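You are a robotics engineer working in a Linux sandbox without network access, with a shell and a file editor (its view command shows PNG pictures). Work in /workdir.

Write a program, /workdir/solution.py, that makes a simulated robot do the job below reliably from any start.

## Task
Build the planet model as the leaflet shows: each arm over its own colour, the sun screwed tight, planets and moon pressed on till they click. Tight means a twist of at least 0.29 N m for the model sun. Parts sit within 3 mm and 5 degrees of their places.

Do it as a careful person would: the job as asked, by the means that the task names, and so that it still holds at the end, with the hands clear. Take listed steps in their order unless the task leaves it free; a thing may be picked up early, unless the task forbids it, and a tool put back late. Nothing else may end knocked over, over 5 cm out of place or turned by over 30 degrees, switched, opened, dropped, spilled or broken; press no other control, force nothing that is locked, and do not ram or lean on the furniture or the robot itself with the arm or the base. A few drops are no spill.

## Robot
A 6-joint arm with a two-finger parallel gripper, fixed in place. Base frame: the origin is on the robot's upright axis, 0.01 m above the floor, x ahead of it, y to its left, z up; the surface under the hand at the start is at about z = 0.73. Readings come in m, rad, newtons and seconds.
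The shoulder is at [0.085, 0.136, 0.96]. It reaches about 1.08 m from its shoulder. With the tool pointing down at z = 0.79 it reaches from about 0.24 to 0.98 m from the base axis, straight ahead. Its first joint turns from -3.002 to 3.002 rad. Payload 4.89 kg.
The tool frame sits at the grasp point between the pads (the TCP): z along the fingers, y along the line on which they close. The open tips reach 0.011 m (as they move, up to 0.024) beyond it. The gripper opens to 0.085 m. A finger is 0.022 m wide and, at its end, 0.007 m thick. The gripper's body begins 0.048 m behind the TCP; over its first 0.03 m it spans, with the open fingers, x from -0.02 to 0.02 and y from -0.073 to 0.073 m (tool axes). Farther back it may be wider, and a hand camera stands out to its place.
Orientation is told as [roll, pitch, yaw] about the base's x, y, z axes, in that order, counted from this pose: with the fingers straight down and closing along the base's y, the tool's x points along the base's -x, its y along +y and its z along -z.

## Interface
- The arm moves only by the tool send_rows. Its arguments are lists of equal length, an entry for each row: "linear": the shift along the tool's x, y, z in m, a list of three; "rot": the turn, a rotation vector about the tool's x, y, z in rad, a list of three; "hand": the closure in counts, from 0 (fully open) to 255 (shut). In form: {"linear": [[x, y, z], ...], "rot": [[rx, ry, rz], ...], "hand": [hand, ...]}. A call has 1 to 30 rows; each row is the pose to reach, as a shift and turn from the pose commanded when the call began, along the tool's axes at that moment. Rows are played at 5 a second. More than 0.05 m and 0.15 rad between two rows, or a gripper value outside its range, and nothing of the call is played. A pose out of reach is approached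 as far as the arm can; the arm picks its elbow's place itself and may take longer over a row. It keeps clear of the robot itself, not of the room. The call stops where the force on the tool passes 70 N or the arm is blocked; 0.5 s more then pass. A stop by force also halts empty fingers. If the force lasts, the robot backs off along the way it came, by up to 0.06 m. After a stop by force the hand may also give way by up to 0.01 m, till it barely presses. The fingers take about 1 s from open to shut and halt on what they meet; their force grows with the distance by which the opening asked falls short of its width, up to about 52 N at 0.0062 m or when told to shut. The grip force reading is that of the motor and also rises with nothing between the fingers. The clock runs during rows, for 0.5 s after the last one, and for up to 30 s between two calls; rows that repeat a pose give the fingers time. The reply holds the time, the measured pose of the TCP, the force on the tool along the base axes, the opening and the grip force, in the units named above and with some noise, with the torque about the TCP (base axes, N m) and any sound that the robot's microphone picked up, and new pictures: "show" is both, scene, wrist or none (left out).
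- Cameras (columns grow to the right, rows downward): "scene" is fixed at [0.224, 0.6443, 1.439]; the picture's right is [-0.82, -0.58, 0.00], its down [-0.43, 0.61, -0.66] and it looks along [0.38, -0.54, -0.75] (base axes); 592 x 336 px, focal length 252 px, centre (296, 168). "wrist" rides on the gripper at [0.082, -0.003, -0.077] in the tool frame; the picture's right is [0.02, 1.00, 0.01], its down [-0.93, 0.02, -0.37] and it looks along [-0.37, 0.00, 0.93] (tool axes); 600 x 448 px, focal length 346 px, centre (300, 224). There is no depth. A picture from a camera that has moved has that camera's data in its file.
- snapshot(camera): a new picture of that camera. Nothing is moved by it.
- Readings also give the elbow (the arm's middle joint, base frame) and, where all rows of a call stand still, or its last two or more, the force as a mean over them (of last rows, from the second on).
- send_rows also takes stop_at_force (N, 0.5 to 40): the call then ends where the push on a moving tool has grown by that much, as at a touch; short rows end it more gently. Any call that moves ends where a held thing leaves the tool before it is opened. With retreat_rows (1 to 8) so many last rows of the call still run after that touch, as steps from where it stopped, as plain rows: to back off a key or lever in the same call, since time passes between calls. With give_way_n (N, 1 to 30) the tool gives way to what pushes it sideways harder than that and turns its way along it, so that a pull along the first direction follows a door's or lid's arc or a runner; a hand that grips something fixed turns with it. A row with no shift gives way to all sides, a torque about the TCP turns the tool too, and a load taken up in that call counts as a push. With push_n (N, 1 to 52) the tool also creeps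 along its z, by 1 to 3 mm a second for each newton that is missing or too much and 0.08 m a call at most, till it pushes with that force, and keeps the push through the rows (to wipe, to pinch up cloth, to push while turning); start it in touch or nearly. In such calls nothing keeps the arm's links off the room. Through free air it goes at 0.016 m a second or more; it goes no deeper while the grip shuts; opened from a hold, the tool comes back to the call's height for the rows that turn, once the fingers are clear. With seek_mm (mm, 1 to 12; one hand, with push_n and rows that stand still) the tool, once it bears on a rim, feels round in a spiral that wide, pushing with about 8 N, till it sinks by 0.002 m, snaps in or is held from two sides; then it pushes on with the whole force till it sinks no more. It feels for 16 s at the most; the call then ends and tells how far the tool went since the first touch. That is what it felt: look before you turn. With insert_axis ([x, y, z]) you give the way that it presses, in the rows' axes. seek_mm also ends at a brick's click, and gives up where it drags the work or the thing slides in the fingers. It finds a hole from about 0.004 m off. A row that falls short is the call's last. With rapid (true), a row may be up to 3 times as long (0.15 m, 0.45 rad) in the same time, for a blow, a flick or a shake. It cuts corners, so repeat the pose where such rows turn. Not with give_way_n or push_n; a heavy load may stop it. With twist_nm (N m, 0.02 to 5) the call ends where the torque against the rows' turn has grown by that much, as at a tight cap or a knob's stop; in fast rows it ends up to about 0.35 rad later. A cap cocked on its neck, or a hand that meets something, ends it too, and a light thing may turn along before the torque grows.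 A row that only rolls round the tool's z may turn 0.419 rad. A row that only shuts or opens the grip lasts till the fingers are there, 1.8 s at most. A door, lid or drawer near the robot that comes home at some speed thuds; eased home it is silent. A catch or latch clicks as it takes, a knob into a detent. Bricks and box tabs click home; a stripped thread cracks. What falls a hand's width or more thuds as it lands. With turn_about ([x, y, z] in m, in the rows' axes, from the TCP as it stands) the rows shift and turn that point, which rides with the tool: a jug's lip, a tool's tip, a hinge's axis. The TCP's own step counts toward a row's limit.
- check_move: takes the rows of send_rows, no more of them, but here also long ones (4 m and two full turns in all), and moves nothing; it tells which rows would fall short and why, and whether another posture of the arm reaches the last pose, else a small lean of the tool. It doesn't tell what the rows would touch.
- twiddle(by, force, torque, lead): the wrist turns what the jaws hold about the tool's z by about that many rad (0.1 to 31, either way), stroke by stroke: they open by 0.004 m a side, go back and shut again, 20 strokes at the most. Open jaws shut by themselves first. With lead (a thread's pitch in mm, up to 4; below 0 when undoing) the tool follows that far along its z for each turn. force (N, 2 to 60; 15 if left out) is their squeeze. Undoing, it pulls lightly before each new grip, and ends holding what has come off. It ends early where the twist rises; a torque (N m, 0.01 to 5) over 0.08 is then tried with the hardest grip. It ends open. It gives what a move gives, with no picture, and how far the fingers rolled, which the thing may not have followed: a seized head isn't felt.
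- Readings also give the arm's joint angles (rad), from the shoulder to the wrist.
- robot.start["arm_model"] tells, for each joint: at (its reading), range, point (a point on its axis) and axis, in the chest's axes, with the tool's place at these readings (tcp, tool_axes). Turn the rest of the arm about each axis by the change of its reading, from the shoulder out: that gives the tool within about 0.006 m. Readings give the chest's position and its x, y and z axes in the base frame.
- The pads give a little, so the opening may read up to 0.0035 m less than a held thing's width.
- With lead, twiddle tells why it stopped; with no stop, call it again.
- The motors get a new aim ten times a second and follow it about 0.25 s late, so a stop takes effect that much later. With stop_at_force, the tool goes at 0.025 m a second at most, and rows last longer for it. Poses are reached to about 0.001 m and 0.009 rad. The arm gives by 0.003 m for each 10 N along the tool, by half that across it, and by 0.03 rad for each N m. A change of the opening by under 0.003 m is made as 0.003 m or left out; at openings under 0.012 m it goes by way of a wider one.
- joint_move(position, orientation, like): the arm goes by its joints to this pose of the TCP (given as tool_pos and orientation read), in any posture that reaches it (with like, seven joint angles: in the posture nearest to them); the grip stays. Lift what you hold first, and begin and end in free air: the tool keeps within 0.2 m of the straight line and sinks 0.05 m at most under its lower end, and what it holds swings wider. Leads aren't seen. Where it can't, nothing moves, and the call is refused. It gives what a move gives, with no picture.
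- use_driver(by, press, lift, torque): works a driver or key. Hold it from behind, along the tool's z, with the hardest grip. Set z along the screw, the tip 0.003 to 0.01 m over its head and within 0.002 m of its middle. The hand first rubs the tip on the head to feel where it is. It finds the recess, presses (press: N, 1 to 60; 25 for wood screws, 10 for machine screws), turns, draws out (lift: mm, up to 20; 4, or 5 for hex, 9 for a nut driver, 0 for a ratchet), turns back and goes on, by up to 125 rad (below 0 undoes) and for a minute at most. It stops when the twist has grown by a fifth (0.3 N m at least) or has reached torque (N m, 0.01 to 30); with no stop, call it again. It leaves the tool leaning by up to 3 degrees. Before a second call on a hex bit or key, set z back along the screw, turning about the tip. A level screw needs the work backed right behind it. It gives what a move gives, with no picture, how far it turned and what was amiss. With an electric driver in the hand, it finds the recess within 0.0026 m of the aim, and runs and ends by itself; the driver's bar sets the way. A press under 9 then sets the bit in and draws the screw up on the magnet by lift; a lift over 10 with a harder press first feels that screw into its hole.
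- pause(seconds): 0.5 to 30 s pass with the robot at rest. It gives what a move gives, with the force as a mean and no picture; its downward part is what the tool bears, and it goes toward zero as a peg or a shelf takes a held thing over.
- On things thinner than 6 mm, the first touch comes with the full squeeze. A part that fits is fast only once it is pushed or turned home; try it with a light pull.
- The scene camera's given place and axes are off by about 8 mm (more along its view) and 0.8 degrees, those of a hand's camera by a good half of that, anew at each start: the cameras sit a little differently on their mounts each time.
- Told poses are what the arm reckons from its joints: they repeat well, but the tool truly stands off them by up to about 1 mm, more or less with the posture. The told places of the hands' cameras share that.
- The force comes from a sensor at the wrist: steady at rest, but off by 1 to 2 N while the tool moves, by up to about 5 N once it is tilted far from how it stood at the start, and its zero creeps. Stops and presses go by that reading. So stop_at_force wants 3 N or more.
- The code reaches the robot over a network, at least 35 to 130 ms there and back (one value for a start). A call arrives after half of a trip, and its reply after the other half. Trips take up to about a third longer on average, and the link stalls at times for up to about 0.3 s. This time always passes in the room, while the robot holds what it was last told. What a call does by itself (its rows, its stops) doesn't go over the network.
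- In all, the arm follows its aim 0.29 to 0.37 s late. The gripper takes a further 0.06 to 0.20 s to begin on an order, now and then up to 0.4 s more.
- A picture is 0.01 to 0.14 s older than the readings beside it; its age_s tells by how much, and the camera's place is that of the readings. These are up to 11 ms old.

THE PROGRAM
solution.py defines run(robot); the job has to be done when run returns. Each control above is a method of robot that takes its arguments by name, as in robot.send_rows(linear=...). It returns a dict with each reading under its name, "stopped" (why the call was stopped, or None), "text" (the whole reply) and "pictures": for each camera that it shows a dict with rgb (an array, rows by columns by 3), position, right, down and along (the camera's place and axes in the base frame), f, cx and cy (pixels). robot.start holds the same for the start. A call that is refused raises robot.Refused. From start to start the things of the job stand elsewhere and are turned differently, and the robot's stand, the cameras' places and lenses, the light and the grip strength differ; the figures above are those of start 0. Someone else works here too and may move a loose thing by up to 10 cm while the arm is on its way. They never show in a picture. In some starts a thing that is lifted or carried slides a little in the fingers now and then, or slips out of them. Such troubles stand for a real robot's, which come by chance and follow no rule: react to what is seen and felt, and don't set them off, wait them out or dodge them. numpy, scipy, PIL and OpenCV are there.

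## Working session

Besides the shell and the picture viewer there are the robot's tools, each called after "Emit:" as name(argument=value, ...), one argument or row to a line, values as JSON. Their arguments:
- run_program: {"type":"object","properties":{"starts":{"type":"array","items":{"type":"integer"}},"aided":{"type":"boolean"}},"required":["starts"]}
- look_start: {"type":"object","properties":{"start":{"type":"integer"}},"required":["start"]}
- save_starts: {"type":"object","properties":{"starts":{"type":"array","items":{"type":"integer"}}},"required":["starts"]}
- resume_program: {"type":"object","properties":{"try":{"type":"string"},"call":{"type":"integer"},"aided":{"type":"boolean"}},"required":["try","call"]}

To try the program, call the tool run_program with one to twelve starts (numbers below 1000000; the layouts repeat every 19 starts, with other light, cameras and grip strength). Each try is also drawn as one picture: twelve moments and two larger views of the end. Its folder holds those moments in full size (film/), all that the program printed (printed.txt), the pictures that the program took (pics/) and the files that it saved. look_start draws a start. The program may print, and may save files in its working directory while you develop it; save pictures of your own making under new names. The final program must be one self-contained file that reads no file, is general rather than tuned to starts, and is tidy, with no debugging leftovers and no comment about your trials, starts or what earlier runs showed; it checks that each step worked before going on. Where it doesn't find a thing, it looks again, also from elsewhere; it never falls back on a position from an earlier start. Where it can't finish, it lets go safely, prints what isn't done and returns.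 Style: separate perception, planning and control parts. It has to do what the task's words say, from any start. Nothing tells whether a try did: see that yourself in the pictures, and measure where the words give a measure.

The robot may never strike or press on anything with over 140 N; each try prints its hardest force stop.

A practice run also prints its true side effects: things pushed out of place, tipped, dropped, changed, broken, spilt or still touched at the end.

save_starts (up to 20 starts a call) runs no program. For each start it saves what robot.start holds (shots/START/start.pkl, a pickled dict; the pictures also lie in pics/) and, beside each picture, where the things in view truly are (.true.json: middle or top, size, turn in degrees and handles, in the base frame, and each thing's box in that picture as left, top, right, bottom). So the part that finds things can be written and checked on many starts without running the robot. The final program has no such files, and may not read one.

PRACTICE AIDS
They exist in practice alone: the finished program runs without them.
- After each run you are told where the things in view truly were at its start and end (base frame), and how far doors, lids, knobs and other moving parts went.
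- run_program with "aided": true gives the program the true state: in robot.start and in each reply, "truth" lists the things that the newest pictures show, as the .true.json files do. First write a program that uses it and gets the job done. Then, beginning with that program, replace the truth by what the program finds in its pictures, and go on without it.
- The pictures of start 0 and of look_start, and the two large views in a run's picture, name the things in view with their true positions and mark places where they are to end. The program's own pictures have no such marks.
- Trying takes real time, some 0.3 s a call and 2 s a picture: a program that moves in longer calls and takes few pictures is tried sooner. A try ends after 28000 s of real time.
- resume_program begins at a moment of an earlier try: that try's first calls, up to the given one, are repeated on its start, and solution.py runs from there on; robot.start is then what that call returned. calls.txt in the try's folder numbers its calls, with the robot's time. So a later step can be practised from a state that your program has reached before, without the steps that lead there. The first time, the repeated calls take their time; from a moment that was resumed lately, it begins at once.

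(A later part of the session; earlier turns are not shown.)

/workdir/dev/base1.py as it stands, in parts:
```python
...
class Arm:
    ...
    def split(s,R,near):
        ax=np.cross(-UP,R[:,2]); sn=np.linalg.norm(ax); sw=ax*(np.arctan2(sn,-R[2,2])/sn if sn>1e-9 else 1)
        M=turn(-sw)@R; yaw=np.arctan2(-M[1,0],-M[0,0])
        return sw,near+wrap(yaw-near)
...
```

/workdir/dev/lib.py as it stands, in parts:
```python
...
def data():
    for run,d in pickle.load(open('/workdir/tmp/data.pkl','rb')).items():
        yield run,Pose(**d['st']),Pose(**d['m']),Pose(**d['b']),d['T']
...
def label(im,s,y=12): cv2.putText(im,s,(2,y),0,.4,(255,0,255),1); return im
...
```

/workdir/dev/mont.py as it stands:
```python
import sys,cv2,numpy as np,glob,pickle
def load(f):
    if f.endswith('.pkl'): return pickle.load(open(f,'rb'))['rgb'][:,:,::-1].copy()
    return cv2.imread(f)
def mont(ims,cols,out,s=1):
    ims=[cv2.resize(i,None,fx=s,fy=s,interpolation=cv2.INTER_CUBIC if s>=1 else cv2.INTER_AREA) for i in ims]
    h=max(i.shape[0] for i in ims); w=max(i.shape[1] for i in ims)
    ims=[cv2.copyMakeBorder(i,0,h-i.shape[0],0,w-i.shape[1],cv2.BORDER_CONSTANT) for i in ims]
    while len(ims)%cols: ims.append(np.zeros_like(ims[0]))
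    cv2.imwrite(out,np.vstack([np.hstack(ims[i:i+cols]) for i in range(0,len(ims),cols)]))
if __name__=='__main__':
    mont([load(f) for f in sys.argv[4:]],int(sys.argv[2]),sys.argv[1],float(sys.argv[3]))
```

```bash
cd /workdir && cat dev/base1.py dev/c1.py dev/lib.py
```

```text
import numpy as np, cv2, pickle, time
from scipy.spatial.transform import Rotation
np.set_printoptions(precision=4,suppress=True,linewidth=200)
UP=np.array([0.,0,1]); TOOL_DOWN=np.diag([-1.,1,-1])
_log=None
def log(*a):
    global _log
    if _log is None: _log=open('log.txt','w')
    print(*a,file=_log,flush=True)
def unit(v):
    v=np.asarray(v,float); return v/np.linalg.norm(v,axis=-1,keepdims=True)
def turn(v): return Rotation.from_rotvec(v).as_matrix()
def rotvec(R): return Rotation.from_matrix(R).as_rotvec()
def wrap(a): return (a+np.pi)%(2*np.pi)-np.pi
def heading(a): return np.array([np.cos(a),np.sin(a),0.])
def tool_axes(yaw,pitch=0.): return turn(UP*yaw)@turn([0,pitch,0])@TOOL_DOWN
class Kin:
    def __init__(s,start):
        m=start['arm_model']; P=np.array(m['point']); n=np.array(m['axis'][1])
        s.base=np.array(start['chest position'])+P[0]
        flat=lambda v: np.linalg.norm(v-n*(v@n))
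        z=np.array(m['axis'][6]); W=P[6]+z*((P[5]-P[6])@z)
        s.side=(W-P[0])@n; s.upper=flat(P[3]-P[1]); s.fore=flat(P[4]-P[3]); s.link=flat(W-P[4]); s.tool=np.linalg.norm(np.array(m['tcp'])-W)
    def ik(s,p,R):
        z=R[:,2]; W=p-s.tool*z-s.base; r=np.hypot(W[0],W[1])
        if r<s.side+0.1: return None
        q1=np.arctan2(W[1],W[0])-np.arcsin(s.side/r); e=heading(q1); n=heading(q1+np.pi/2)
        th=np.arctan2(z@e,z[2])%(2*np.pi)-np.pi/2
        d=e*np.sin(th)+UP*np.cos(th); A=W-s.link*d; L=np.hypot(A@e,A[2])
        c=(L*L-s.upper**2-s.fore**2)/(2*s.upper*s.fore)
        if abs(c)>0.99: return None
        q3=np.arccos(c); q2=np.arctan2(A@e,A[2])-np.arctan2(s.fore*np.sin(q3),s.upper+s.fore*c)
        q4=q2+q3+np.pi/2-th; q5=np.arccos(z@n); q6=np.arctan2(-R[:,0]@np.cross(z,d),-R[:,0]@d)
        if abs(q6)>3.03 or q3>2.7: return None
        return np.array([q1,q2,q3,q4,q5,q6])
class Arm:
    def __init__(s,robot):
        s.r=robot; s.take(robot.start); s.hand=0; s.n=0
        try: s.kin=Kin(robot.start)
        except KeyError:
            s.kin=Kin.__new__(Kin); s.kin.__dict__=dict(base=np.array([.06,0,.96]),side=.134,upper=.425,fore=.392,link=.1,tool=.242)
        c=(robot.start.get('pictures') or {}).get('wrist')
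        if c is None: c=robot.snapshot(camera='wrist')['pictures']['wrist']
        s.cp=s.R.T@(c['position']-s.p); s.cR=s.R.T@np.array([c['right'],c['down'],c['along']]).T
    def take(s,r):
        s.last=r; s.p=np.array(r['tool_pos']); s.R=Rotation.from_euler('xyz',r['orientation']).as_matrix()@TOOL_DOWN
        s.f=np.array(r['wrist_force']); s.w=r['grip_width']; s.q=np.array(r['joint angles'])[[0,1,3,4,5,6]]
        return r
    def brief(s,tag=''):
        r=s.last
        extra=[l for l in r['text'].split('\n') if not l.startswith(('time','tool_pos','orient','wrist_f','ft_t','grip_w','finger_f','joint','elbow','chest'))]
        log(tag,r['time'],r['tool_pos'],r['orientation'],'F',r['wrist_force'],'T',r['ft_torque'],'w',r['grip_width'],r['finger_force'],r['stopped'],extra)
    def play(s,poses,**kw):
        return s.take(s.r.send_rows(linear=[(s.R.T@(p-s.p)).tolist() for p,R in poses],rot=[rotvec(s.R.T@R).tolist() for p,R in poses],hand=[s.hand]*len(poses),**kw))
    def split(s,R,near):
        ax=np.cross(-UP,R[:,2]); sn=np.linalg.norm(ax); sw=ax*(np.arctan2(sn,-R[2,2])/sn if sn>1e-9 else 1)
        M=turn(-sw)@R; yaw=np.arctan2(-M[1,0],-M[0,0])
        return sw,near+wrap(yaw-near)
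    def go(s,p=None,R=None,step=0.04,**kw):
        p=s.p if p is None else np.asarray(p,float); R=s.R if R is None else R
        q=s.kin.ik(p,R)
        if q is None: log('UNREACHABLE',p); return None
        for _ in range(20):
            s0,y0=s.split(s.R,s.q[0]-s.q[5]); s1,y1=s.split(R,q[0]-q[5])
            n=int(max(np.linalg.norm(p-s.p)/step,(abs(y1-y0)+np.linalg.norm(s1-s0))/0.14))+1
            P=[(s.p+(p-s.p)*f,turn(s0+(s1-s0)*f)@tool_axes(y0+(y1-y0)*f)) for f in np.arange(1,n+1)/n]
            r=s.play(P[:30],**kw)
            if 'out of reach' in r['text']: s.brief('SHORT'); return r
            if r['stopped'] or n<=30: return r
    def grip(s,h,rows=1):
        s.hand=h; return s.play([(s.p,s.R)]*rows)
    def cam_at(s,target,dist,yaw=0,pitch=0):
        R=tool_axes(yaw,pitch); a=R@s.cR[:,2]
        return np.asarray(target)-a*dist-R@s.cp,R
    def over(s,p,R,z=0.96):
        if s.kin.ik(np.asarray(p),R) is None: log('UNREACHABLE',p); return None
        def top(p,R):
            h=max(z,p[2])
            while h>p[2] and s.kin.ik(np.array([p[0],p[1],h]),R) is None: h-=0.01
            return [p[0],p[1],max(h,p[2])]
        if s.p[2]<z-0.005: s.go(top(s.p,s.R))
        s.go(top(p,R),R); return s.go(p,R)
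    def snap(s,name=None,cam='wrist'):
        r=s.r.snapshot(camera=cam)
        c=dict(r['pictures'][cam]); c['truth']=r.get('truth'); c['p']=s.p; c['R']=s.R; c['q']=s.q; c['w']=s.w
        pickle.dump(c,open(f'v{s.n:03d}_{name}.pkl','wb')); s.n+=1
        return c
    def look(s,name,t,d,yaw,pitch,z=0.96):
        if s.over(*s.cam_at(t,d,yaw,pitch),z): return s.snap(name)
def shoot(a,name,mount):
    c=a.snap(name)
    return View(c,mount,Pose(a.p,a.R)(box_corners(hand_boxes(a.w)[:6])))
def aim(a,t,d,yaw,look):
    R=tool_axes(yaw); R=turn(swing(R@a.cR[:,2],look))@R
    return t-look*d-R@a.cp,R
def run(robot):
    a=Arm(robot); mount=Pose([0,0,0]); a.hand=0
    V0=[View(c) for c in robot.start['pictures'].values()]
    s,st=max([spot_stand(v,np.array([.55,0,.745]),(.6,1.0),.004) for v in V0],key=lambda x:x[0])
    az=bearing(st.p)
    a.over(*a.cam_at(st.p,.42,az,.35),1.05)
    V=[shoot(a,'cal',mount)]; S=[sight_stand(V[0],st)]; st=S[0]
    for d,y,p,o in [(.32,0,.3,-.16),(.27,-1.5,-.4,0),(.3,-2.6,.3,0),(.32,0,.3,.16),(.27,1.5,-.4,0),(.3,2.6,.3,0)]:
        if a.over(*a.cam_at(st.p+UP*.02+o*heading(az+y+np.pi/2),d,az+y,p),.9) is None: continue
        v=shoot(a,'cal',mount); s=sight_stand(v,st)
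        if s: V.append(v); S.append(s)
    st,mount,ag=calibrate(V,S); log(st.p,st.scale,ag,mount.p,turn_vector(mount.R))
    b=find_board(V+V0[:1],st); log(b.p,b.yaw)
    if b.R[:,1]@b.p<0: b=b.turned(UP*np.pi)
    T={}
    def note(c):
        for t in [t for t in c['truth'] if 'size' in t]: T[(t['name'],t['size'][0])]=t
    for u,v in [(-.36,-.08),(-.36,.1),(0,.1),(0,-.08),(.36,-.08),(.36,.1)]:
        t=b([u,v,0])
        for lean in (0,.2,.4,.6):
            p,R=aim(a,t,.36,bearing(t),heading(bearing(t))*np.sin(lean)-UP*np.cos(lean))
            if a.kin.ik(p,R) is not None: a.go(p,R); note(a.snap('survey')); break
    #t=b([0,.38,.13]); a.go(*aim(a,t,.33,b.yaw+np.pi/2,unit(b.R[:,1]-UP*.8))); note(a.snap('leaflet'))
    a.hand=0
    things=[t for t in T.values() if t['size'][0]<.22 and 'stand' not in t['name']]
    log([t['name'] for t in T.values()])
    for t in sorted(things,key=lambda t:bearing(np.array(t['centre']))):
        c=np.array(t['centre']); az=bearing(c)
        if t['tilt']<2 and np.random.rand()<.6: continue
        for side in (-1,1):
            for dev in (1.57,1.2,.9,.6):
                d=.2 if norm((c-st.p)[:2])>.25 else .3
                p,R=aim(a,c,d,az,unit(heading(az+side*dev)*.85-UP))
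                if a.kin.ik(p,R) is not None: a.over(p,R,.98 if side<0 else .9); a.snap('close_'+t['name'].split()[-1]); break
import pickle,glob,json,time,sys,os
for f in sorted(glob.glob('/workdir/src/p*.py')): exec(compile(open(f).read(),f,'exec'))
np.set_printoptions(precision=4,suppress=True,linewidth=200)
from mont import mont
def loadv(f,mount=Pose([0,0,0])):
    c=pickle.load(open(f,'rb'))
    v=View(c,mount,Pose(c['p'],c['R'])(box_corners(hand_boxes(c['w'])[:6]))); v.c=c; v.file=f
    return v
def truth(run):
    T={}
    for f in sorted(glob.glob(run+'/v*.pkl'))[::-1]:
        for t in pickle.load(open(f,'rb'))['truth'] or []:
            if 'size' in t: T[(t['name'],t['size'][0])]=t
    return list(T.values())
def tget(T,n): return ([t for t in T if n in t['name']]+[None])[0]
def calib(run):
    V=[loadv(f) for f in sorted(glob.glob(run+'/*_cal.pkl'))]
    t=tget(V[0].c['truth'],'stand')
    g=Pose([*t['centre'][:2],.745]); S=[]
    for v in V:
        s=sight_stand(v,g); S.append(s); g=s or g
    ok=[i for i,s in enumerate(S) if s]
    st,mount,ag=calibrate([V[i] for i in ok],[S[i] for i in ok])
    return [V[i] for i in ok],st,mount,ag
def u8(im): return (np.nan_to_num(im)[...,::-1].clip(0,1)*255).astype('u1')
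def data():
    for run,d in pickle.load(open('/workdir/tmp/data.pkl','rb')).items():
        yield run,Pose(**d['st']),Pose(**d['m']),Pose(**d['b']),d['T']
def facing(v,c,half,n):
    d=unit(c-v.camera.p); r=unit(np.cross(d,UP)); dn=np.cross(d,r)
    g=np.linspace(-half,half,n); X,Y=np.meshgrid(g,g)
    uv=v.project(c+X[...,None]*r+Y[...,None]*dn).astype('f4')
    return cv2.remap(v.c['rgb'][:,:,::-1].copy(),uv,None,cv2.INTER_CUBIC)
def label(im,s,y=12): cv2.putText(im,s,(2,y),0,.4,(255,0,255),1); return im
def true_poses(T,scale):
    out={}
    for t in T:
        n=t['name'].split()[-1]; c=np.array(t['centre'])
        if n=='arm':
            k=min(ARMS,key=lambda a:abs((a.pins[0,0]+.0192)*scale-t['size'][0])); y=np.radians(t['yaw'])
            p=c-heading(y)*((k.pins[0,0]+.0192)/2-.0144)*scale+(heading(y+np.pi/2)*.012*scale if len(k.pins)>1 else 0)-UP*.0141*scale
            P=Pose(p,turn(UP*y),scale)
        else:
            k=[k for k in PARTS if k.name.lower()==n]
            if not k: continue
            k=k[0]
            P=Pose(c-UP*.00875*scale if n=='sleeve' else c+UP*(-.0007 if n=='sun' else .001)*np.cos(np.radians(t['tilt'])),turn(UP*np.radians(t['yaw'])),scale)
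        P.t=t; out[k]=P
    return out
import warnings; warnings.simplefilter('ignore')
def views(run,pat,m,b):
    V=[loadv(f,m) for f in sorted(glob.glob(run+'/'+pat))]; w=np.ones(3,'f4')*.7
    for v in V:
        x=board_white(v,b); v.white=w=w if x is None else x
    return V
def draw(im,v,k,P,col=(255,0,255),z=1):
    for u in v.project(P(k.outline(P.local(v.camera.p))[:,:3])):
        if np.abs(u).max()<2000: cv2.circle(im,tuple(np.round((u+.5)*z-.5).astype(int).tolist()),0 if z==1 else 1,col,-1)
    return im
```

```bash
cd /workdir && cat dev/e2.py dev/e4.py dev/e5.py; cat dev/t_det.py dev/t_neck.py dev/mont.py; ls dev runs shots | head -120
```

```text
ARMS=[('neptune',.1856,3),('uranus',.166,1),('saturn',.1445,6),('jupiter',.1208,2),('mars',.0996,4),('earth',.082,0),('venus',.0647,5),('mercury',.0492,7)]
def counts(w): return int(round(np.interp(w,[0,.009,.0133,.0183,.0254,.0351,.0523,.0683,.085],[255,230,215,200,180,150,100,50,0])))
def tip(w): return np.interp(w,[0,.009,.0183,.0254,.0351,.0523,.0683,.085],[.0232,.0235,.0236,.0233,.0223,.0197,.0164,.0102])
S=np.array([0.6831,0.2652,0.739]); SY=-2.442
def put_arms(a,T):
    arms=sorted([t for t in T if t['name']=='planet arm'],key=lambda t:-t['size'][0])+[t for t in T if 'sleeve' in t['name']]
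    for i,((n,L,k),t) in enumerate(zip(ARMS+[('sleeve',.0096,2)],arms)):
        t=[u for u in a.snap('sc','scene')['truth']+[t] if u['name']==t['name'] and u['size']==t['size']][0]
        yaw=np.radians(t['yaw']); e=heading(yaw)
        hub=np.array(t['centre'])-e*((L+.0192)/2-.0144)+(heading(yaw+np.pi/2)*.012 if n=='earth' else 0); hub[2]=t['foot_top_z'][0]
        ty=SY+k*np.pi/4; C=[]
        for off in np.radians(np.arange(0,360,10)):
            for pitch in np.radians([0,-5,5,-10,10,-15,15,-20,20,-25,25,30]):
                R=tool_axes(yaw+off,pitch); R2=tool_axes(ty+off,pitch); hi=abs(np.sin(off))>0.51
                h=(.0045 if hi else .001)+.011*abs(np.sin(pitch))
                g=R.T@(UP*h)-np.array([0,0,tip(.029)]); p=hub+R@g; p2=S+R2@g
                if all(a.kin.ik(*x) is not None for x in [(p,R),(p+UP*.06,R),(p2+UP*.165,R2)]): C.append((abs(pitch)+hi*.2+.01*abs(np.sin(off)),off,pitch,p,R,p2,R2))
        if not C: log('NO',n); continue
        _,off,pitch,p,R,p2,R2=min(C,key=lambda c:c[0])
        log('==',n,off,pitch)
        a.hand=counts(.042)
        az=np.arctan2(p[1],p[0]); V=heading(az)*min(.75,np.hypot(*p[:2]))+UP*.96
        a.go(V,R); a.go(p+UP*.06,R); a.go(p+UP*.015,R); a.go(p,R,step=.003,stop_at_force=4); a.brief('down')
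        a.grip(255,2); a.brief('grip')
        a.go(p+UP*.06,R,step=.01); a.brief('lift'); a.go(V,R)
        a.over(p2+UP*.16,R2); a.go(p2+UP*.153,R2); a.brief('above')
        h=max(.087,.0232+.012*i-.001)
        if MODE==0: a.go(p2+UP*h,R2,step=.005,stop_at_force=20); a.brief(f'on{h}')
        elif MODE==1: a.go(p2+UP*h,R2,step=.005,give_way_n=2,stop_at_force=20); a.brief(f'on{h}')
        else: a.go(p2+UP*h,R2,step=.005); a.brief(f'on{h}')
        log('height',a.p[2]-p2[2])
        a.grip(counts(.04),2); a.brief('open')
        a.go(p2+UP*.16,R2,step=.02); a.brief('up')

def run(robot):
    global MODE,S
    a=Arm(robot); T=robot.start['truth']
    MODE={549:0,387:1,519:2}[int(a.p[0]*1000+.01)]
    if MODE: S=np.array([.6838,.265,.739])
    put_arms(a,T)
    a.look('done',S+UP*.08,.22,0,-.7,1.0)
    for t in a.snap('sc','scene')['truth'][:10]: log(t['name'],t['centre'],t['yaw'],t['tilt'],t['foot_top_z'])
def pick(a,c,r,yaw,below):
    R=tool_axes(yaw); p=np.array(c)+UP*(tip(2*r)-below)
    a.hand=counts(2*r+.012); a.over(p+UP*.03,R); a.go(p,R,step=.005,stop_at_force=4); a.brief('down'); a.grip(255,2); a.brief('grip'); return p-c
def tr(a,*names):
    for t in a.snap('x')['truth']:
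        if any(n in t['name'] for n in names): log(t)
def roll(a,xy,ang,step,dz=0,**kw):
    n=int(abs(ang)/step)+1; y0=a.q[0]-a.q[5]; z=a.p[2]
    return a.play([(np.array([*xy,z+dz*f]),tool_axes(y0-ang*f)) for f in np.arange(1,n+1)/n],**kw)
def run(robot):
    global a
    a=Arm(robot); S=np.array([.6833,.265,.739]); a.hand=counts(.04)
    off=pick(a,[.551,-.135,.739+.0218],.0233,0,.008)
    p=S+UP*.0218+off; q1=a.kin.ik(p+UP*.15,tool_axes(0))[0]; R=tool_axes(q1+2.9)
    a.over(p+UP*.155,R,1.0)
    a.go(p+UP*.13,R,step=.002,stop_at_force=4); a.brief('touch'); log('h',a.p-p)
    for i in range(9):
        r=roll(a,p[:2],2.9-a.q[5],.41 if i<5 else .2,-.001,twist_nm=.08); a.brief('roll'); log('h',a.p-p,a.q[5])
        if r['stopped']: break
        z=a.p[2]
        a.grip(counts(.054)); roll(a,p[:2],-2.9-a.q[5],.41); a.grip(255); a.brief('regrip')
    tr(a,'sun','stand')
    a.grip(counts(.054)); roll(a,p[:2],-1-a.q[5],.41); a.grip(255,2); a.brief('regrip')
    a.play([(a.p,a.R)]*8,push_n=25); a.brief('push')
    t0=a.last['ft_torque'][2]
    for i in range(14):
        roll(a,a.p[:2],.05,.03,0,push_n=25); a.brief('t')
        if abs(a.last['ft_torque'][2]-t0)>.45: break
    a.take(robot.pause(seconds=1)); a.brief('pause')
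    a.grip(counts(.06)); a.brief('open'); a.go(a.p+UP*.06)
    tr(a,'sun','stand','arm')
def pick(a,c,r,yaw,below):
    R=tool_axes(yaw); p=np.array(c)+UP*(tip(2*r)-below)
    a.hand=counts(2*r+.012); a.over(p+UP*.03,R); a.go(p,R,step=.005,stop_at_force=4); a.brief('down'); a.grip(255,2); a.brief('grip'); return p-c
def tr(a,*names):
    for t in a.snap(names[0])['truth']:
        if any(n in t['name'] for n in names): log(t)
def run(robot):
    global a
    a=Arm(robot); S=np.array([.6835,.265,.739]); a.hand=counts(.06); SY=np.radians(-139)
    for n,c,r,yaw in [('jupiter',[0.558, 0.083, .739+.020],.0177,0),('uranus',[0.829, -0.131,.739+.0145],.0125,1.57),('neptune',[0.838, -0.039,.747+.014],.012,0),('mars',[0.665, -0.136,.739+.0105],.009,1.57)]:
        i=[x[0] for x in ARMS].index(n); _,L,k=ARMS[i]; log('==',n)
        off=pick(a,c,r,yaw,.005)
        p=S+heading(SY+k*np.pi/4)*L+UP*(.0232+.0118*i+.0206+r+.002)+off
        R=tool_axes(SY+k*np.pi/4+np.pi)
        if a.kin.ik(p,R) is None: R=tool_axes(SY+k*np.pi/4+np.pi+.5)
        a.over(p+UP*.012,R,1.0); a.snap(n)
        for f in (3,4,4,4,4,6,6,6):
            a.go(p-UP*.012,R,step=.0008,stop_at_force=f); a.brief(f'press{f}'); log('h',a.p-p)
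            if 'click' in a.last['text'] or not a.last['stopped']: break
        tr(a,n,'stand')
        a.grip(counts(2*r+.01),2); a.brief('open'); a.go(p+UP*.04,R)
        tr(a,n,'stand')
from lib import *
for run,st,m,b,T in data():
    if sys.argv[1:] and run.split('start')[1] not in sys.argv[1:]: continue
    V=views(run,'*survey*',m,b)
    b,ag=fit(lambda e:polygon(BOARD_CORNERS,40),b,V,slack(.01,0,0,.02,.01),(8,4,2))
    V+=views(run,'*_cal*',m,b)
    TP=true_poses(T,st.scale); t0=time.time(); out=[]; lo=[]
    for k in PARTS:
        C=candidates(k,V,b)
        if not C: out.append(k.name+' NONE'); continue
        P,s=C[0]; s2=max([c[1] for c in C if norm((c[0].p-P.p)[:2])>.015]+[0])
        e=norm(P.p-TP[k].p)*1000 if k in TP else -1
        if k.name=='Saturn' and e>0: e=abs(e-4)
        dy=abs(np.degrees(wrap(4*(P.yaw-TP[k].yaw))/4 if k is SLEEVE else wrap(P.yaw-TP[k].yaw))) if isinstance(k,Sleeve) and k in TP else 0
        tt=TP[k].t['tilt'] if k in TP and type(k) is not Ball else 0
        if e>4.5 or s<.45 or s2>.28 or dy>2 or abs(np.degrees(P.tilt)-tt)>3: out.append('%s s%.2f/%.2f e%.0f y%.0f t%.0f/%d'%(k.name,s,s2,e,dy,np.degrees(P.tilt),tt))
    print(run[-7:],'%.2f %.0fs'%(ag,time.time()-t0),'; '.join(out))
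from lib import *
ims=[]; up=[]
for run,st,m,b,T in data():
    for k in PLANETS:
        if type(k) is not Ball: continue
        V=views(run,'*close_'+k.name.lower()+'*',m,b)
        if len(V)<2: continue
        P=true_poses([t for t in V[0].c['truth'] if 'size' in t],st.scale).get(k)
        if P is None: continue
        Q,ag=fit(k.outline,P,V,slack(.003,.003),(6,4,2.5,1.5))
        n,s=find_neck(k,Q,V); h=(Q.p[2]-ground(b,Q.p)-k.foot*Q.scale)*1000
        if P.t['tilt']<3 and s<.15: up.append((k.name[:3],round(float(h),1))); continue
        print(run[14:],k.name,P.t['tilt'],'est %.0f s %.2f h %.1f'%(np.degrees(np.arccos(-n[2])),s,h))
        for v in V:
            im=facing(v,Q.p,.022,150); d=unit(Q.p-v.camera.p); r=unit(np.cross(d,UP)); dn=np.cross(d,r)
            for p in Pose(n*k.foot,turn(swing(UP,n)))(circle([0,0,0],.0042,10)[:,:3]): cv2.circle(im,(int(75+p@r*75/.022),int(75+p@dn*75/.022)),0,(255,0,255),2)
            ims.append(label(im,f"{run[14:]} {P.t['tilt']} {s:.2f}"))
print(sorted(up)); mont(ims,12,'tmp/m.png')
import sys,cv2,numpy as np,glob,pickle
def load(f):
    if f.endswith('.pkl'): return pickle.load(open(f,'rb'))['rgb'][:,:,::-1].copy()
    return cv2.imread(f)
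def mont(ims,cols,out,s=1):
    ims=[cv2.resize(i,None,fx=s,fy=s,interpolation=cv2.INTER_CUBIC if s>=1 else cv2.INTER_AREA) for i in ims]
    h=max(i.shape[0] for i in ims); w=max(i.shape[1] for i in ims)
    ims=[cv2.copyMakeBorder(i,0,h-i.shape[0],0,w-i.shape[1],cv2.BORDER_CONSTANT) for i in ims]
    while len(ims)%cols: ims.append(np.zeros_like(ims[0]))
    cv2.imwrite(out,np.vstack([np.hstack(ims[i:i+cols]) for i in range(0,len(ims),cols)]))
if __name__=='__main__':
    mont([load(f) for f in sys.argv[4:]],int(sys.argv[2]),sys.argv[1],float(sys.argv[3]))
dev:
base0.py
base1.py
c1.py
e1.py
e2.py
e3.py
e4.py
e5.py
lib.py
mont.py
prep.py
st.py
t_b.py
t_cal.py
t_cal2.py
t_det.py
t_dim.py
t_fp.py
t_leaf.py
t_neck.py
t_peg.py
t_show.py
t_stand.py
vis0.py

runs:
002_start0
003_start0
004_start0
005_start0
006_start0
008_start14
008_start15
009_start0
010_start0
011_start0
012_start0
012_start19
012_start38
013_start38
014_start38
015_start38
016_start1
016_start10
016_start14
016_start15
016_start2
016_start3
016_start4
016_start5
016_start6
016_start7
016_start8
016_start9
017_start15
017_start18
017_start21
017_start26
017_start3
017_start4
017_start5
017_start6
017_start8

shots:
0
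1
10
11
12
13
14
15
16
17
18
19
2
20
21
22
23
24
25
26
27
28
29
3
30
31
32
33
34
35
36
37
38
4
5
6
7
8
9
```

View /workdir/start0/pics/000_scene.png

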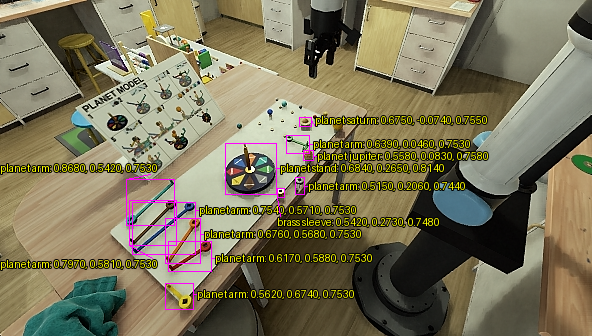

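View /workdir/start0/pics/000_wrist.png

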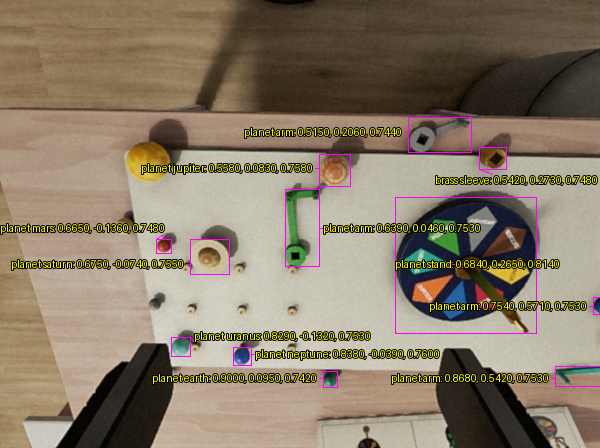

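```bash
cd /workdir && cut -c1-260 runs/015_start38/log.txt | head -50; ls runs/015_start38 runs/011_start0; cut -c1-230 runs/012_start19/log.txt | head -30
```

```text
== jupiter
down 351.0 [0.558, 0.0828, 0.7763] [0.002, 0.002, 0.003] F [0.4, 0.5, 0.1] T [-0.08, 0.05, 0.0] w 0.0475 0.1 None []
grip 352.9 [0.558, 0.0828, 0.7765] [0.002, 0.002, 0.003] F [0.2, 0.6, 0.5] T [-0.11, 0.05, -0.01] w 0.0344 79.8 None ['mean force: [0.19, 0.48, 0.4]']
press3 362.6 [0.7626, 0.1738, 0.8633] [0.0, 0.004, 2.283] F [0.4, 0.7, 0.6] T [0.04, 0.07, 0.0] w 0.0344 79.5 stopped in row 8: the force on the tool changed by as much as was asked; the commanded pose now lies on the row's line, as far along as the tool got [
h [-0.0002 -0.      0.0081]
press4 364.1 [0.7626, 0.174, 0.863] [-0.001, 0.004, 2.283] F [1.1, 1.2, 0.1] T [-0.03, 0.09, -0.01] w 0.0344 79.1 stopped in row 5: the force on the tool changed by as much as was asked; the commanded pose now lies on the row's line, as far along as the tool g
h [-0.0002  0.0002  0.0078]
press4 365.5 [0.7621, 0.1736, 0.8621] [0.003, 0.0, 2.283] F [0.9, 1.4, -1.4] T [0.04, 0.03, -0.01] w 0.0344 79.9 stopped in row 4: the force on the tool changed by as much as was asked; the commanded pose now lies on the row's line, as far along as the tool go
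h [-0.0007 -0.0002  0.0069]
press4 367.8 [0.7623, 0.1736, 0.8592] [0.003, 0.0, 2.283] F [0.4, 0.3, 1.0] T [0.02, 0.08, 0.01] w 0.0344 79.9 stopped in row 8: the force on the tool changed by as much as was asked; the commanded pose now lies on the row's line, as far along as the tool got 
h [-0.0005 -0.0002  0.004 ]
press4 369.4 [0.7623, 0.1739, 0.858] [0.003, 0.0, 2.283] F [0.1, 0.3, 0.0] T [0.05, -0.02, 0.0] w 0.0344 79.9 stopped in row 5: the force on the tool changed by as much as was asked; the commanded pose now lies on the row's line, as far along as the tool got [
h [-0.0005  0.0001  0.0028]
press6 371.1 [0.7623, 0.1738, 0.858] [0.001, 0.0, 2.292] F [0.0, 0.2, 0.3] T [0.09, -0.02, 0.0] w 0.0344 79.3 stopped in row 6: the force on the tool changed by as much as was asked; the commanded pose now lies on the row's line, as far along as the tool got [
h [-0.0005 -0.      0.0028]
press6 372.7 [0.7623, 0.1738, 0.858] [0.001, 0.0, 2.292] F [0.0, 0.1, 0.1] T [0.12, 0.01, 0.01] w 0.0344 80.0 stopped in row 5: the force on the tool changed by as much as was asked; the commanded pose now lies on the row's line, as far along as the tool got [
h [-0.0005 -0.      0.0028]
press6 374.3 [0.7623, 0.1738, 0.858] [0.001, 0.0, 2.292] F [0.1, 0.2, 0.3] T [0.09, 0.01, -0.01] w 0.0344 79.5 stopped in row 5: the force on the tool changed by as much as was asked; the commanded pose now lies on the row's line, as far along as the tool got 
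h [-0.0005 -0.      0.0028]
{'name': 'planet stand', 'centre': [0.684, 0.265, 0.814], 'size': [0.179, 0.179, 0.15], 'yaw': -139.0, 'tilt': 0, 'foot_top_z': [0.739, 0.889]}
{'name': 'planet jupiter', 'centre': [0.763, 0.173, 0.84], 'size': [0.035, 0.035, 0.038], 'yaw': 55.0, 'tilt': 2, 'foot_top_z': [0.82, 0.859]}
open 375.9 [0.7627, 0.1728, 0.8581] [0.001, 0.0, 2.292] F [-0.2, 0.1, -0.4] T [0.0, -0.02, 0.0] w 0.0448 0.1 None ['mean force: [-0.06, 0.09, -0.3]']
{'name': 'planet stand', 'centre': [0.684, 0.265, 0.814], 'size': [0.179, 0.179, 0.15], 'yaw': -139.0, 'tilt': 0, 'foot_top_z': [0.739, 0.889]}
{'name': 'planet jupiter', 'centre': [0.763, 0.173, 0.84], 'size': [0.035, 0.035, 0.038], 'yaw': 55.0, 'tilt': 0, 'foot_top_z': [0.821, 0.859]}
== uranus
down 385.8 [0.8284, -0.1315, 0.7714] [0.002, 0.0, 1.571] F [-0.1, 0.2, -0.1] T [-0.05, 0.0, 0.02] w 0.0367 0.1 None []
grip 387.8 [0.8284, -0.1315, 0.7715] [0.004, 0.0, 1.571] F [0.0, 0.5, 0.2] T [-0.08, 0.02, 0.01] w 0.0252 80.1 None ['mean force: [0.0, 0.27, 0.03]']
press3 395.6 [0.6723, 0.1, 0.8366] [0.003, -0.004, 1.501] F [0.0, 0.0, 0.4] T [-0.06, 0.03, 0.0] w 0.0252 79.4 stopped in row 7: the force on the tool changed by as much as was asked; the commanded pose now lies on the row's line, as far along as the tool got 
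h [0.0004 0.0006 0.0092]
press4 397.1 [0.6723, 0.1001, 0.8366] [0.002, -0.004, 1.501] F [0.3, 0.4, 0.4] T [-0.06, 0.02, 0.0] w 0.0252 79.9 stopped in row 4: the force on the tool changed by as much as was asked; the commanded pose now lies on the row's line, as far along as the tool g
h [0.0004 0.0007 0.0092]
press4 398.4 [0.6723, 0.1001, 0.8366] [0.002, -0.004, 1.501] F [0.1, 0.3, -0.3] T [-0.06, 0.01, -0.01] w 0.0252 79.7 stopped in row 4: the force on the tool changed by as much as was asked; the commanded pose now lies on the row's line, as far along as the too
h [0.0004 0.0007 0.0092]
press4 399.9 [0.6722, 0.1001, 0.8366] [0.002, -0.004, 1.501] F [0.1, 0.2, 0.0] T [-0.05, -0.01, -0.01] w 0.0252 80.1 stopped in row 4: the force on the tool changed by as much as was asked; the commanded pose now lies on the row's line, as far along as the too
h [0.0003 0.0007 0.0092]
press4 401.2 [0.6724, 0.0999, 0.8366] [0.002, -0.004, 1.501] F [0.4, 0.1, 0.3] T [-0.06, 0.04, 0.0] w 0.0252 79.2 stopped in row 4: the force on the tool changed by as much as was asked; the commanded pose now lies on the row's line, as far along as the tool g
h [0.0005 0.0005 0.0092]
press6 402.8 [0.6722, 0.0999, 0.8366] [0.002, -0.004, 1.501] F [0.3, 0.4, 0.2] T [-0.09, 0.03, -0.01] w 0.0252 79.6 stopped in row 5: the force on the tool changed by as much as was asked; the commanded pose now lies on the row's line, as far along as the tool
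h [0.0003 0.0005 0.0092]
press6 405.9 [0.6714, 0.0993, 0.8299] [0.0, 0.003, 1.501] F [0.8, 0.1, 0.4] T [0.0, 0.15, 0.01] w 0.0252 79.9 stopped in row 13: the force on the tool changed by as much as was asked; the commanded pose now lies on the row's line, as far along as the tool got 
h [-0.0005 -0.0001  0.0025]
press6 407.5 [0.6715, 0.0993, 0.8299] [0.0, 0.003, 1.501] F [0.7, 0.1, 0.6] T [0.05, 0.17, 0.02] w 0.0252 79.2 stopped in row 5: the force on the tool changed by as much as was asked; the commanded pose now lies on the row's line, as far along as the tool got 
h [-0.0004 -0.0001  0.0025]
{'name': 'planet stand', 'centre': [0.684, 0.264, 0.814], 'size': [0.179, 0.179, 0.15], 'yaw': -139.0, 'tilt': 0, 'foot_top_z': [0.739, 0.889]}
{'name': 'planet uranus', 'centre': [0.672, 0.099, 0.811], 'size': [0.025, 0.025, 0.027], 'yaw': 89.0, 'tilt': 1, 'foot_top_z': [0.797, 0.825]}
open 409.1 [0.6719, 0.0986, 0.8302] [0.0, 0.003, 1.501] F [0.2, 0.3, 0.0] T [-0.04, 0.03, 0.01] w 0.0353 0.1 None ['mean force: [0.34, 0.29, 0.15]']
{'name': 'planet stand', 'centre': [0.684, 0.264, 0.814], 'size': [0.179, 0.179, 0.15], 'yaw': -139.0, 'tilt': 0, 'foot_top_z': [0.739, 0.889]}
{'name': 'planet uranus', 'centre': [0.672, 0.099, 0.811], 'size': [0.025, 0.025, 0.027], 'yaw': 89.0, 'tilt': 0, 'foot_top_z': [0.798, 0.825]}
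== neptune
down 417.8 [0.8379, -0.0392, 0.78] [-0.003, -0.007, -0.003] F [0.2, -0.1, -0.4] T [0.01, 0.01, 0.0] w 0.0353 0.0 None []
runs/011_start0:
calls.txt
film
film.png
log.txt
pics
printed.txt
solution.py
v000_neptuneabove.pkl
v001_uranusabove.pkl
v002_saturnabove.pkl
v003_jupiterabove.pkl
v004_marsabove.pkl
v005_earthabove.pkl
v006_venusabove.pkl
v007_mercuryabove.pkl
v008_sleeveabove.pkl
v009_done.pkl
v010_sc.pkl

runs/015_start38:
calls.txt
film
film.png
log.txt
pics
printed.txt
solution.py
v000_jupiter.pkl
v001_jupiter.pkl
v002_jupiter.pkl
v003_uranus.pkl
v004_uranus.pkl
v005_uranus.pkl
v006_neptune.pkl
v007_neptune.pkl
v008_neptune.pkl
v009_mars.pkl
v010_mars.pkl
v011_mars.pkl
== neptune 0.0 0.0
down 9.5 [0.7506, 0.4836, 0.7629] [-0.002, 0.002, 1.532] F [0.0, 0.4, 0.3] T [-0.07, 0.01, 0.02] w 0.0415 0.1 None []
grip 11.2 [0.7507, 0.4835, 0.7634] [-0.002, 0.002, 1.532] F [0.6, -0.2, 1.6] T [0.01, 0.05, 0.02] w 0.0293 76.9 None ['mean force: [0.37, 0.06, 1.18]']
lift 13.2 [0.7509, 0.4829, 0.8225] [0.006, -0.002, 1.541] F [0.0, 0.7, -0.6] T [-0.11, 0.02, -0.02] w 0.0293 76.4 None []
above 20.4 [0.6833, 0.2649, 0.9162] [0.0, 0.0, -0.084] F [-0.4, 0.1, 0.6] T [0.02, -0.04, 0.01] w 0.0293 77.1 None []
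on0.087 24.0 [0.6841, 0.2652, 0.8495] [-0.002, 0.0, -0.084] F [-0.1, -0.1, -0.2] T [0.01, 0.0, 0.0] w 0.0293 76.7 None []
height 0.08657113402061856
open 25.6 [0.6841, 0.2652, 0.8495] [-0.002, 0.0, -0.093] F [0.1, 0.0, 0.1] T [0.0, 0.02, 0.01] w 0.0396 0.1 None ['mean force: [-0.09, 0.05, 0.08]']
up 27.1 [0.6843, 0.2644, 0.9233] [0.0, 0.0, -0.084] F [0.0, 0.3, 0.1] T [-0.04, 0.03, -0.02] w 0.0396 0.1 None []
== uranus 2.6179938779914944 -0.4363323129985824
down 36.4 [0.8553, 0.6104, 0.7649] [-0.002, -0.433, 1.162] F [-0.5, 0.6, 1.0] T [-0.09, -0.01, -0.05] w 0.0428 0.0 None []
grip 38.4 [0.8552, 0.6103, 0.7661] [-0.002, -0.44, 1.164] F [-0.3, 0.4, 3.7] T [-0.12, -0.09, -0.07] w 0.0288 77.5 None ['mean force: [-0.32, 0.02, 2.88]']
lift 40.4 [0.854, 0.6108, 0.8253] [-0.002, -0.433, 1.171] F [-0.6, 0.5, 0.8] T [-0.09, -0.03, -0.06] w 0.0288 76.5 None []
above 46.7 [0.6792, 0.2572, 0.9184] [-0.003, -0.438, 0.964] F [0.0, -0.1, 0.9] T [-0.02, 0.08, 0.0] w 0.0288 77.0 None []
on0.087 50.2 [0.6776, 0.2572, 0.8528] [0.005, -0.429, 0.941] F [-0.4, -0.3, 0.9] T [0.0, 0.01, -0.02] w 0.0288 76.8 None []
height 0.0873705893358192
open 51.6 [0.6776, 0.2571, 0.8528] [0.005, -0.429, 0.941] F [-0.5, -0.2, 1.1] T [-0.03, 0.0, -0.03] w 0.04 0.0 None ['mean force: [-0.67, -0.35, 1.25]']
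up 53.2 [0.6783, 0.2566, 0.9252] [0.0, -0.441, 0.965] F [0.5, 0.0, 1.2] T [-0.06, 0.14, -0.01] w 0.04 0.1 None []
== saturn 0.0 0.0
down 61.3 [0.8052, 0.514, 0.7624] [-0.001, 0.002, 1.691] F [0.1, -0.2, 0.0] T [0.03, 0.04, 0.01] w 0.04 0.1 None []
grip 63.7 [0.8054, 0.5141, 0.7635] [-0.001, 0.002, 1.691] F [0.2, -0.8, 3.4] T [0.16, 0.07, -0.01] w 0.0293 76.9 None ['mean force: [0.52, 0.13, 1.46]']
lift 65.7 [0.8046, 0.5139, 0.8223] [-0.002, 0.002, 1.7] F [0.1, 0.5, 0.0] T [-0.06, 0.01, -0.04] w 0.0293 76.8 None []
above 71.6 [0.6833, 0.2647, 0.9159] [0.0, -0.004, 2.269] F [-0.6, -0.4, 0.4] T [0.06, -0.1, 0.0] w 0.0293 76.5 None []
on0.087 75.2 [0.6841, 0.2648, 0.8496] [0.012, 0.012, 2.269] F [-0.2, 0.4, 1.0] T [0.0, -0.05, -0.01] w 0.0293 76.7 None []
height 0.08667113402061855
open 76.8 [0.6841, 0.2648, 0.8496] [0.012, 0.012, 2.269] F [-0.2, 0.1, 0.9] T [-0.01, 0.0, 0.0] w 0.0391 0.1 None ['mean force: [-0.28, 0.2, 1.02]']
up 78.3 [0.6831, 0.2648, 0.9227] [-0.001, 0.003, 2.278] F [0.7, 0.2, 0.4] T [-0.03, 0.11, -0.04] w 0.0391 0.1 None []
== jupiter 0.0 0.0
down 85.7 [0.6906, 0.5143, 0.7666] [0.002, -0.002, 1.831] F [0.1, 0.4, 0.4] T [-0.07, 0.05, 0.0] w 0.0424 0.1 stopped in row 6: the force on the tool changed by as much as was asked; the commanded pose now lies on the row's line, 
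grip 87.5 [0.69, 0.5144, 0.7683] [0.002, 0.0, 1.829] F [-2.0, -0.5, 4.4] T [-0.02, 0.01, -0.02] w 0.0 61.2 None ['mean force: [-1.56, -0.18, 3.8]']
```

```bash
cd /workdir && python - <<'E'
import sys; sys.path.insert(0,'dev')
from lib import *
ims=[]
for s in range(19):
    d=pickle.load(open(f'shots/{s}/start.pkl','rb'))
    ims.append(label(d['pictures']['scene']['rgb'][:,:,::-1].copy(),str(s)))
mont(ims,4,'tmp/m.png',0.8)
print(d.keys()); print(d['text']); print(d['arm_model'])
E
```

```text
dict_keys(['stopped', 'text', 'time', 'tool_pos', 'orientation', 'wrist_force', 'ft_torque', 'grip_width', 'finger_force', 'joint angles', 'elbow', 'chest position', 'chest axes', 'pictures', 'arm_model'])
time: 0.0
tool_pos: [0.36, 0.2968, 1.0119]
orientation: [0.001, 0.002, 0.0]
wrist_force: [0.0, 0.0, 0.0]
ft_torque: [0.0, 0.0, 0.0]
grip_width: 0.0852
finger_force: 0.1
joint angles: [0.457, -0.169, 0.0, 2.063, 1.894, 1.569, 0.456]
elbow: [-0.007, -0.025, 1.379]
chest position: [0.0, -0.0001, 0.9601]
chest axes: [[1.0, -0.0005, 0.0], [0.0005, 1.0, 0.0], [0.0, 0.0, 1.0]]
{'at': [0.45675, -0.1686, 0.0, 2.06333, 1.89403, 1.56905, 0.45571], 'range': [[-2.96706, 2.96706], [-1.65806, 1.95477], [0.0, 0.0], [0.03491, 2.86234], [-1.15192, 4.76475], [-2.96706, 2.96706], [-3.05433, 3.05433]], 'point': [[0.06, 0.0, 0.0], [-0.0009, 0.1239, 0.0], [-0.0009, 0.1239, 0.0], [-0.0071, -0.0252, 0.419], [0.3264, 0.1387, 0.2942], [0.2704, 0.2527, 0.2942], [0.36, 0.2969, 0.1941]], 'axis': [[0.0, 0.0, 1.0], [-0.4411, 0.8975, 0.0], [0.0, 0.0, 0.0], [-0.4411, 0.8975, 0.0], [0.4411, -0.8975, 0.0], [-0.8975, -0.4411, 0.0008], [-0.0015, 0.0012, -1.0]], 'slides': [False, False, False, False, False, False, False], 'tcp': [0.3598, 0.2971, 0.0521], 'tool_axes': [[-1.0, -0.0012, 0.0015], [-0.0012, 1.0, 0.0012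], [-0.0015, 0.0012, -1.0]]}
```

View /workdir/tmp/m.png

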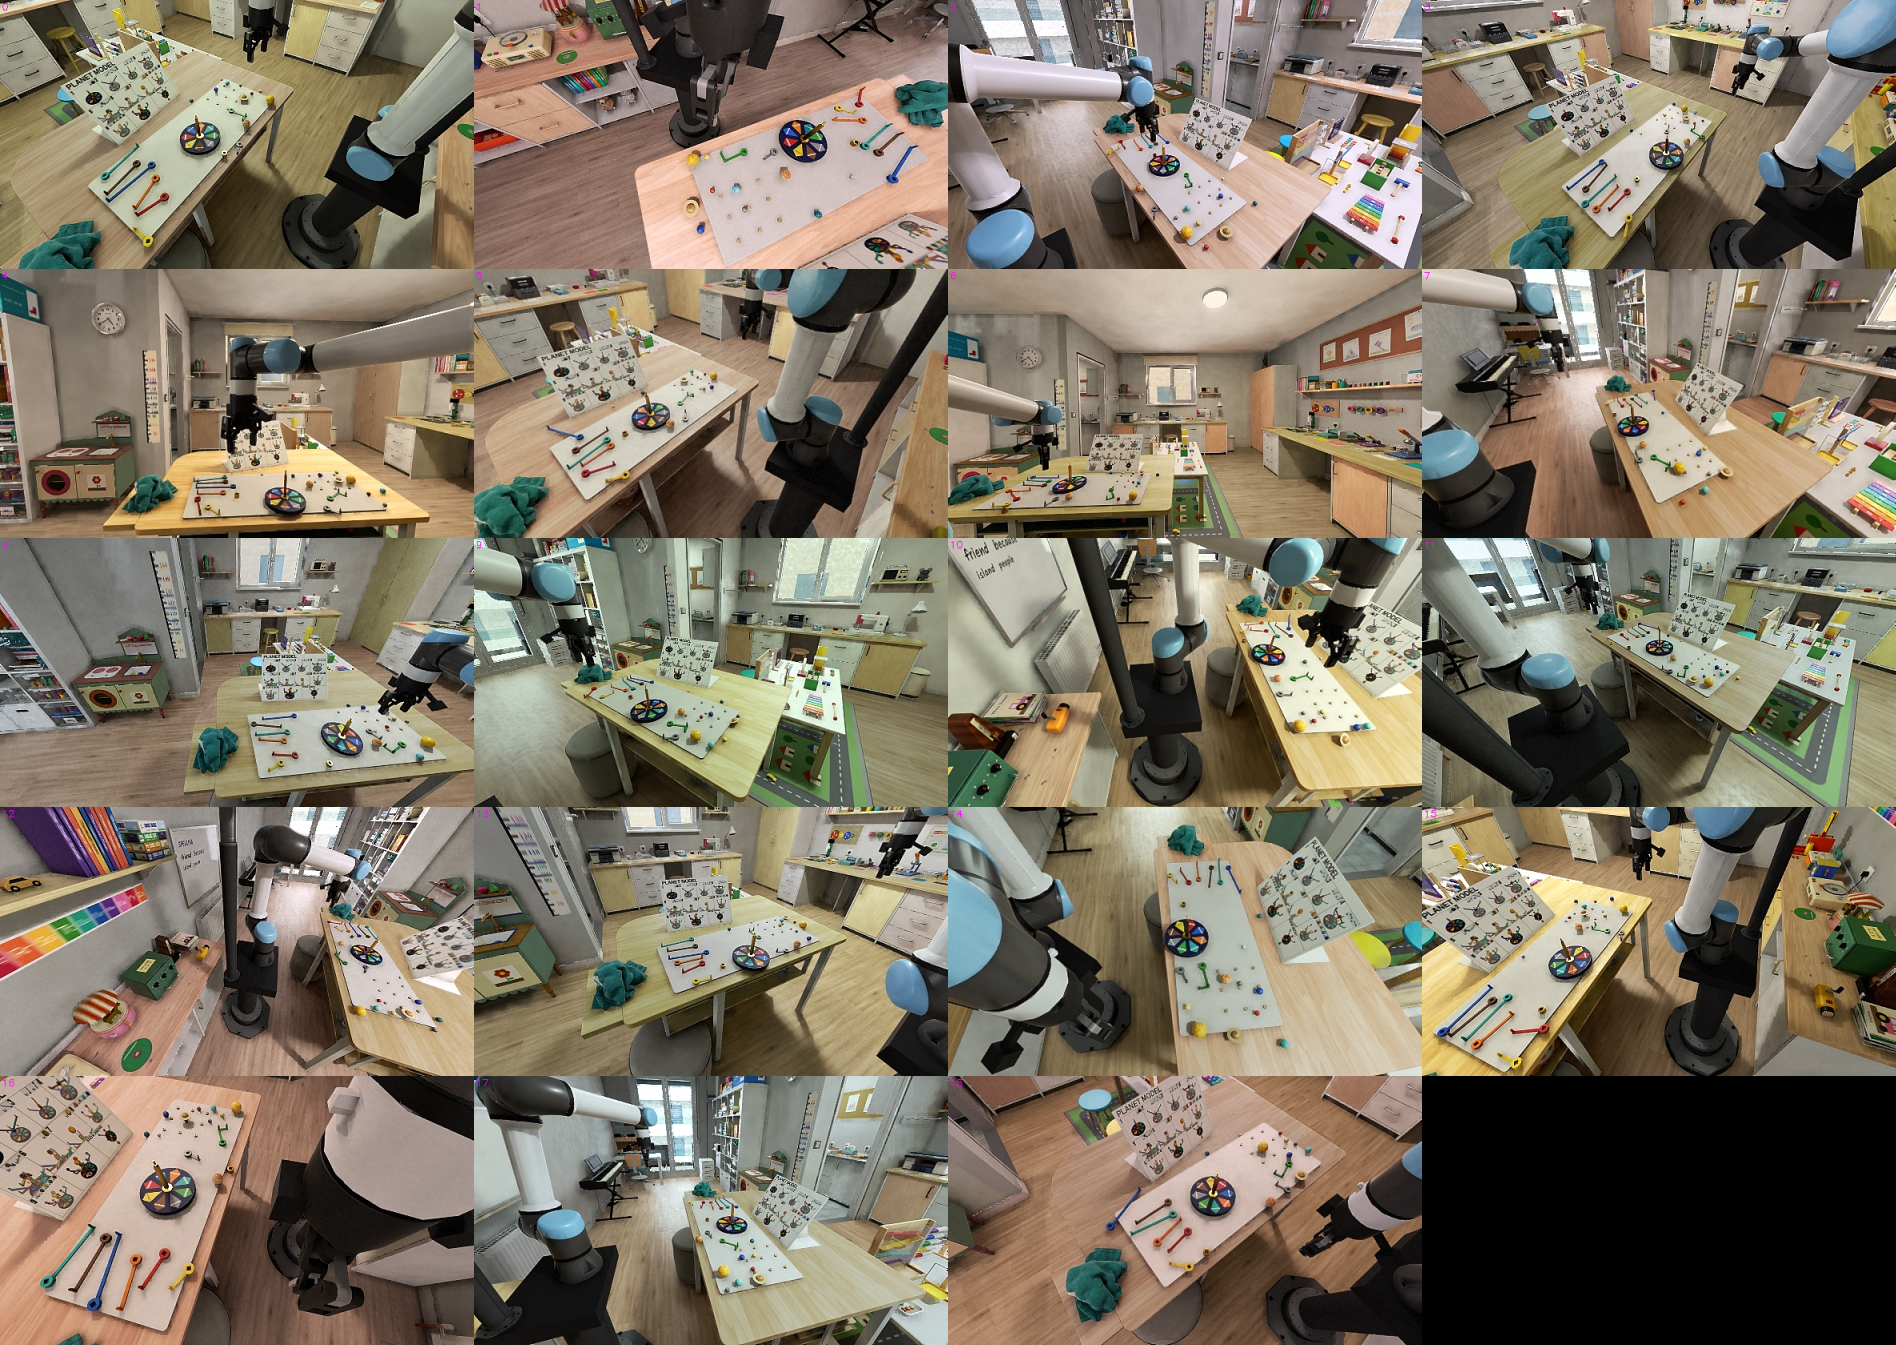

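```bash
cd /workdir && df -h . | tail -1; du -sh runs; python --version; python - <<'E'
import sys; sys.path.insert(0,'dev')
from lib import *
import collections
D=collections.defaultdict(set)
for f in glob.glob('shots/*/pics/*.true.json')+glob.glob('shots/*/*.true.json'):
    j=json.load(open(f)); s=int(f.split('/')[1])
    L=j if isinstance(j,list) else [v for v in j.values() if isinstance(v,list)][0]
    for t in L:
        if t.get('tilt',0)>2: D[t['name']].add((t['tilt'],s))
for run,st,m,b,T in data():
    for t in T:
        if t.get('tilt',0)>2: D[t['name']].add((t['tilt'],int(run.split('start')[1])))
for k,v in D.items(): print(k,sorted(v))
E
cat runs/017_start3/printed.txt | tail -5; tail -3 runs/017_start3/calls.txt; grep -o "heard[^']*" runs/015_start38/log.txt | sort | uniq -c
python - <<'E'
import pickle,glob
for r in ('017_start3','017_start8'):
    last=None
    for f in sorted(glob.glob(f'/workdir/runs/{r}/v*.pkl')):
        c=pickle.load(open(f,'rb'))
        t=[t for t in c['truth'] if 'stand' in t['name']]
        if t:
            k=(t[0]['centre'],t[0]['yaw'],t[0]['tilt'])
            if k!=last: print(f[-22:],k,c['p'].round(3),prev if last else ''); last=k
        prev=c['p'].round(3)
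E
```

```text
/dev/vda        252G  2.4G   79G   3% /
939M	runs
Python 3.13.15
planet arm [(4, 5), (4, 7), (4, 24), (4, 26), (11, 2), (11, 21), (13, 3), (13, 22), (20, 5), (20, 24)]
planet uranus [(49, 4), (49, 33), (90, 14), (90, 23)]
planet saturn [(26, 9), (26, 14), (26, 28), (43, 8), (43, 10), (43, 27), (43, 29), (43, 33)]
planet earth [(59, 18), (59, 37), (90, 14), (90, 15), (90, 33)]
planet neptune [(50, 9), (50, 15), (50, 25), (50, 28), (54, 6), (90, 34), (153, 7), (154, 26)]
planet mars [(96, 15)]
planet mercury [(5, 9), (122, 8)]
model moon [(90, 5)]
95 135.0 s send_rows
96 136.1 s send_rows
97 136.2 s snapshot
      4 heard: snap
17_start3/v000_cal.pkl ([0.604, 0.197, 0.82], 144.0, 0) [0.595 0.218 1.056] 
v018_close_jupiter.pkl ([0.598, 0.136, 0.82], 144.0, 0) [ 0.622 -0.061  0.917] [0.605 0.175 0.906]
17_start8/v000_cal.pkl ([0.633, 0.088, 0.831], 98.0, 0) [0.601 0.117 1.059] 
v018_close_jupiter.pkl ([0.623, 0.036, 0.831], 90.0, 0) [ 0.599 -0.168  0.934] [0.624 0.073 0.921]
```

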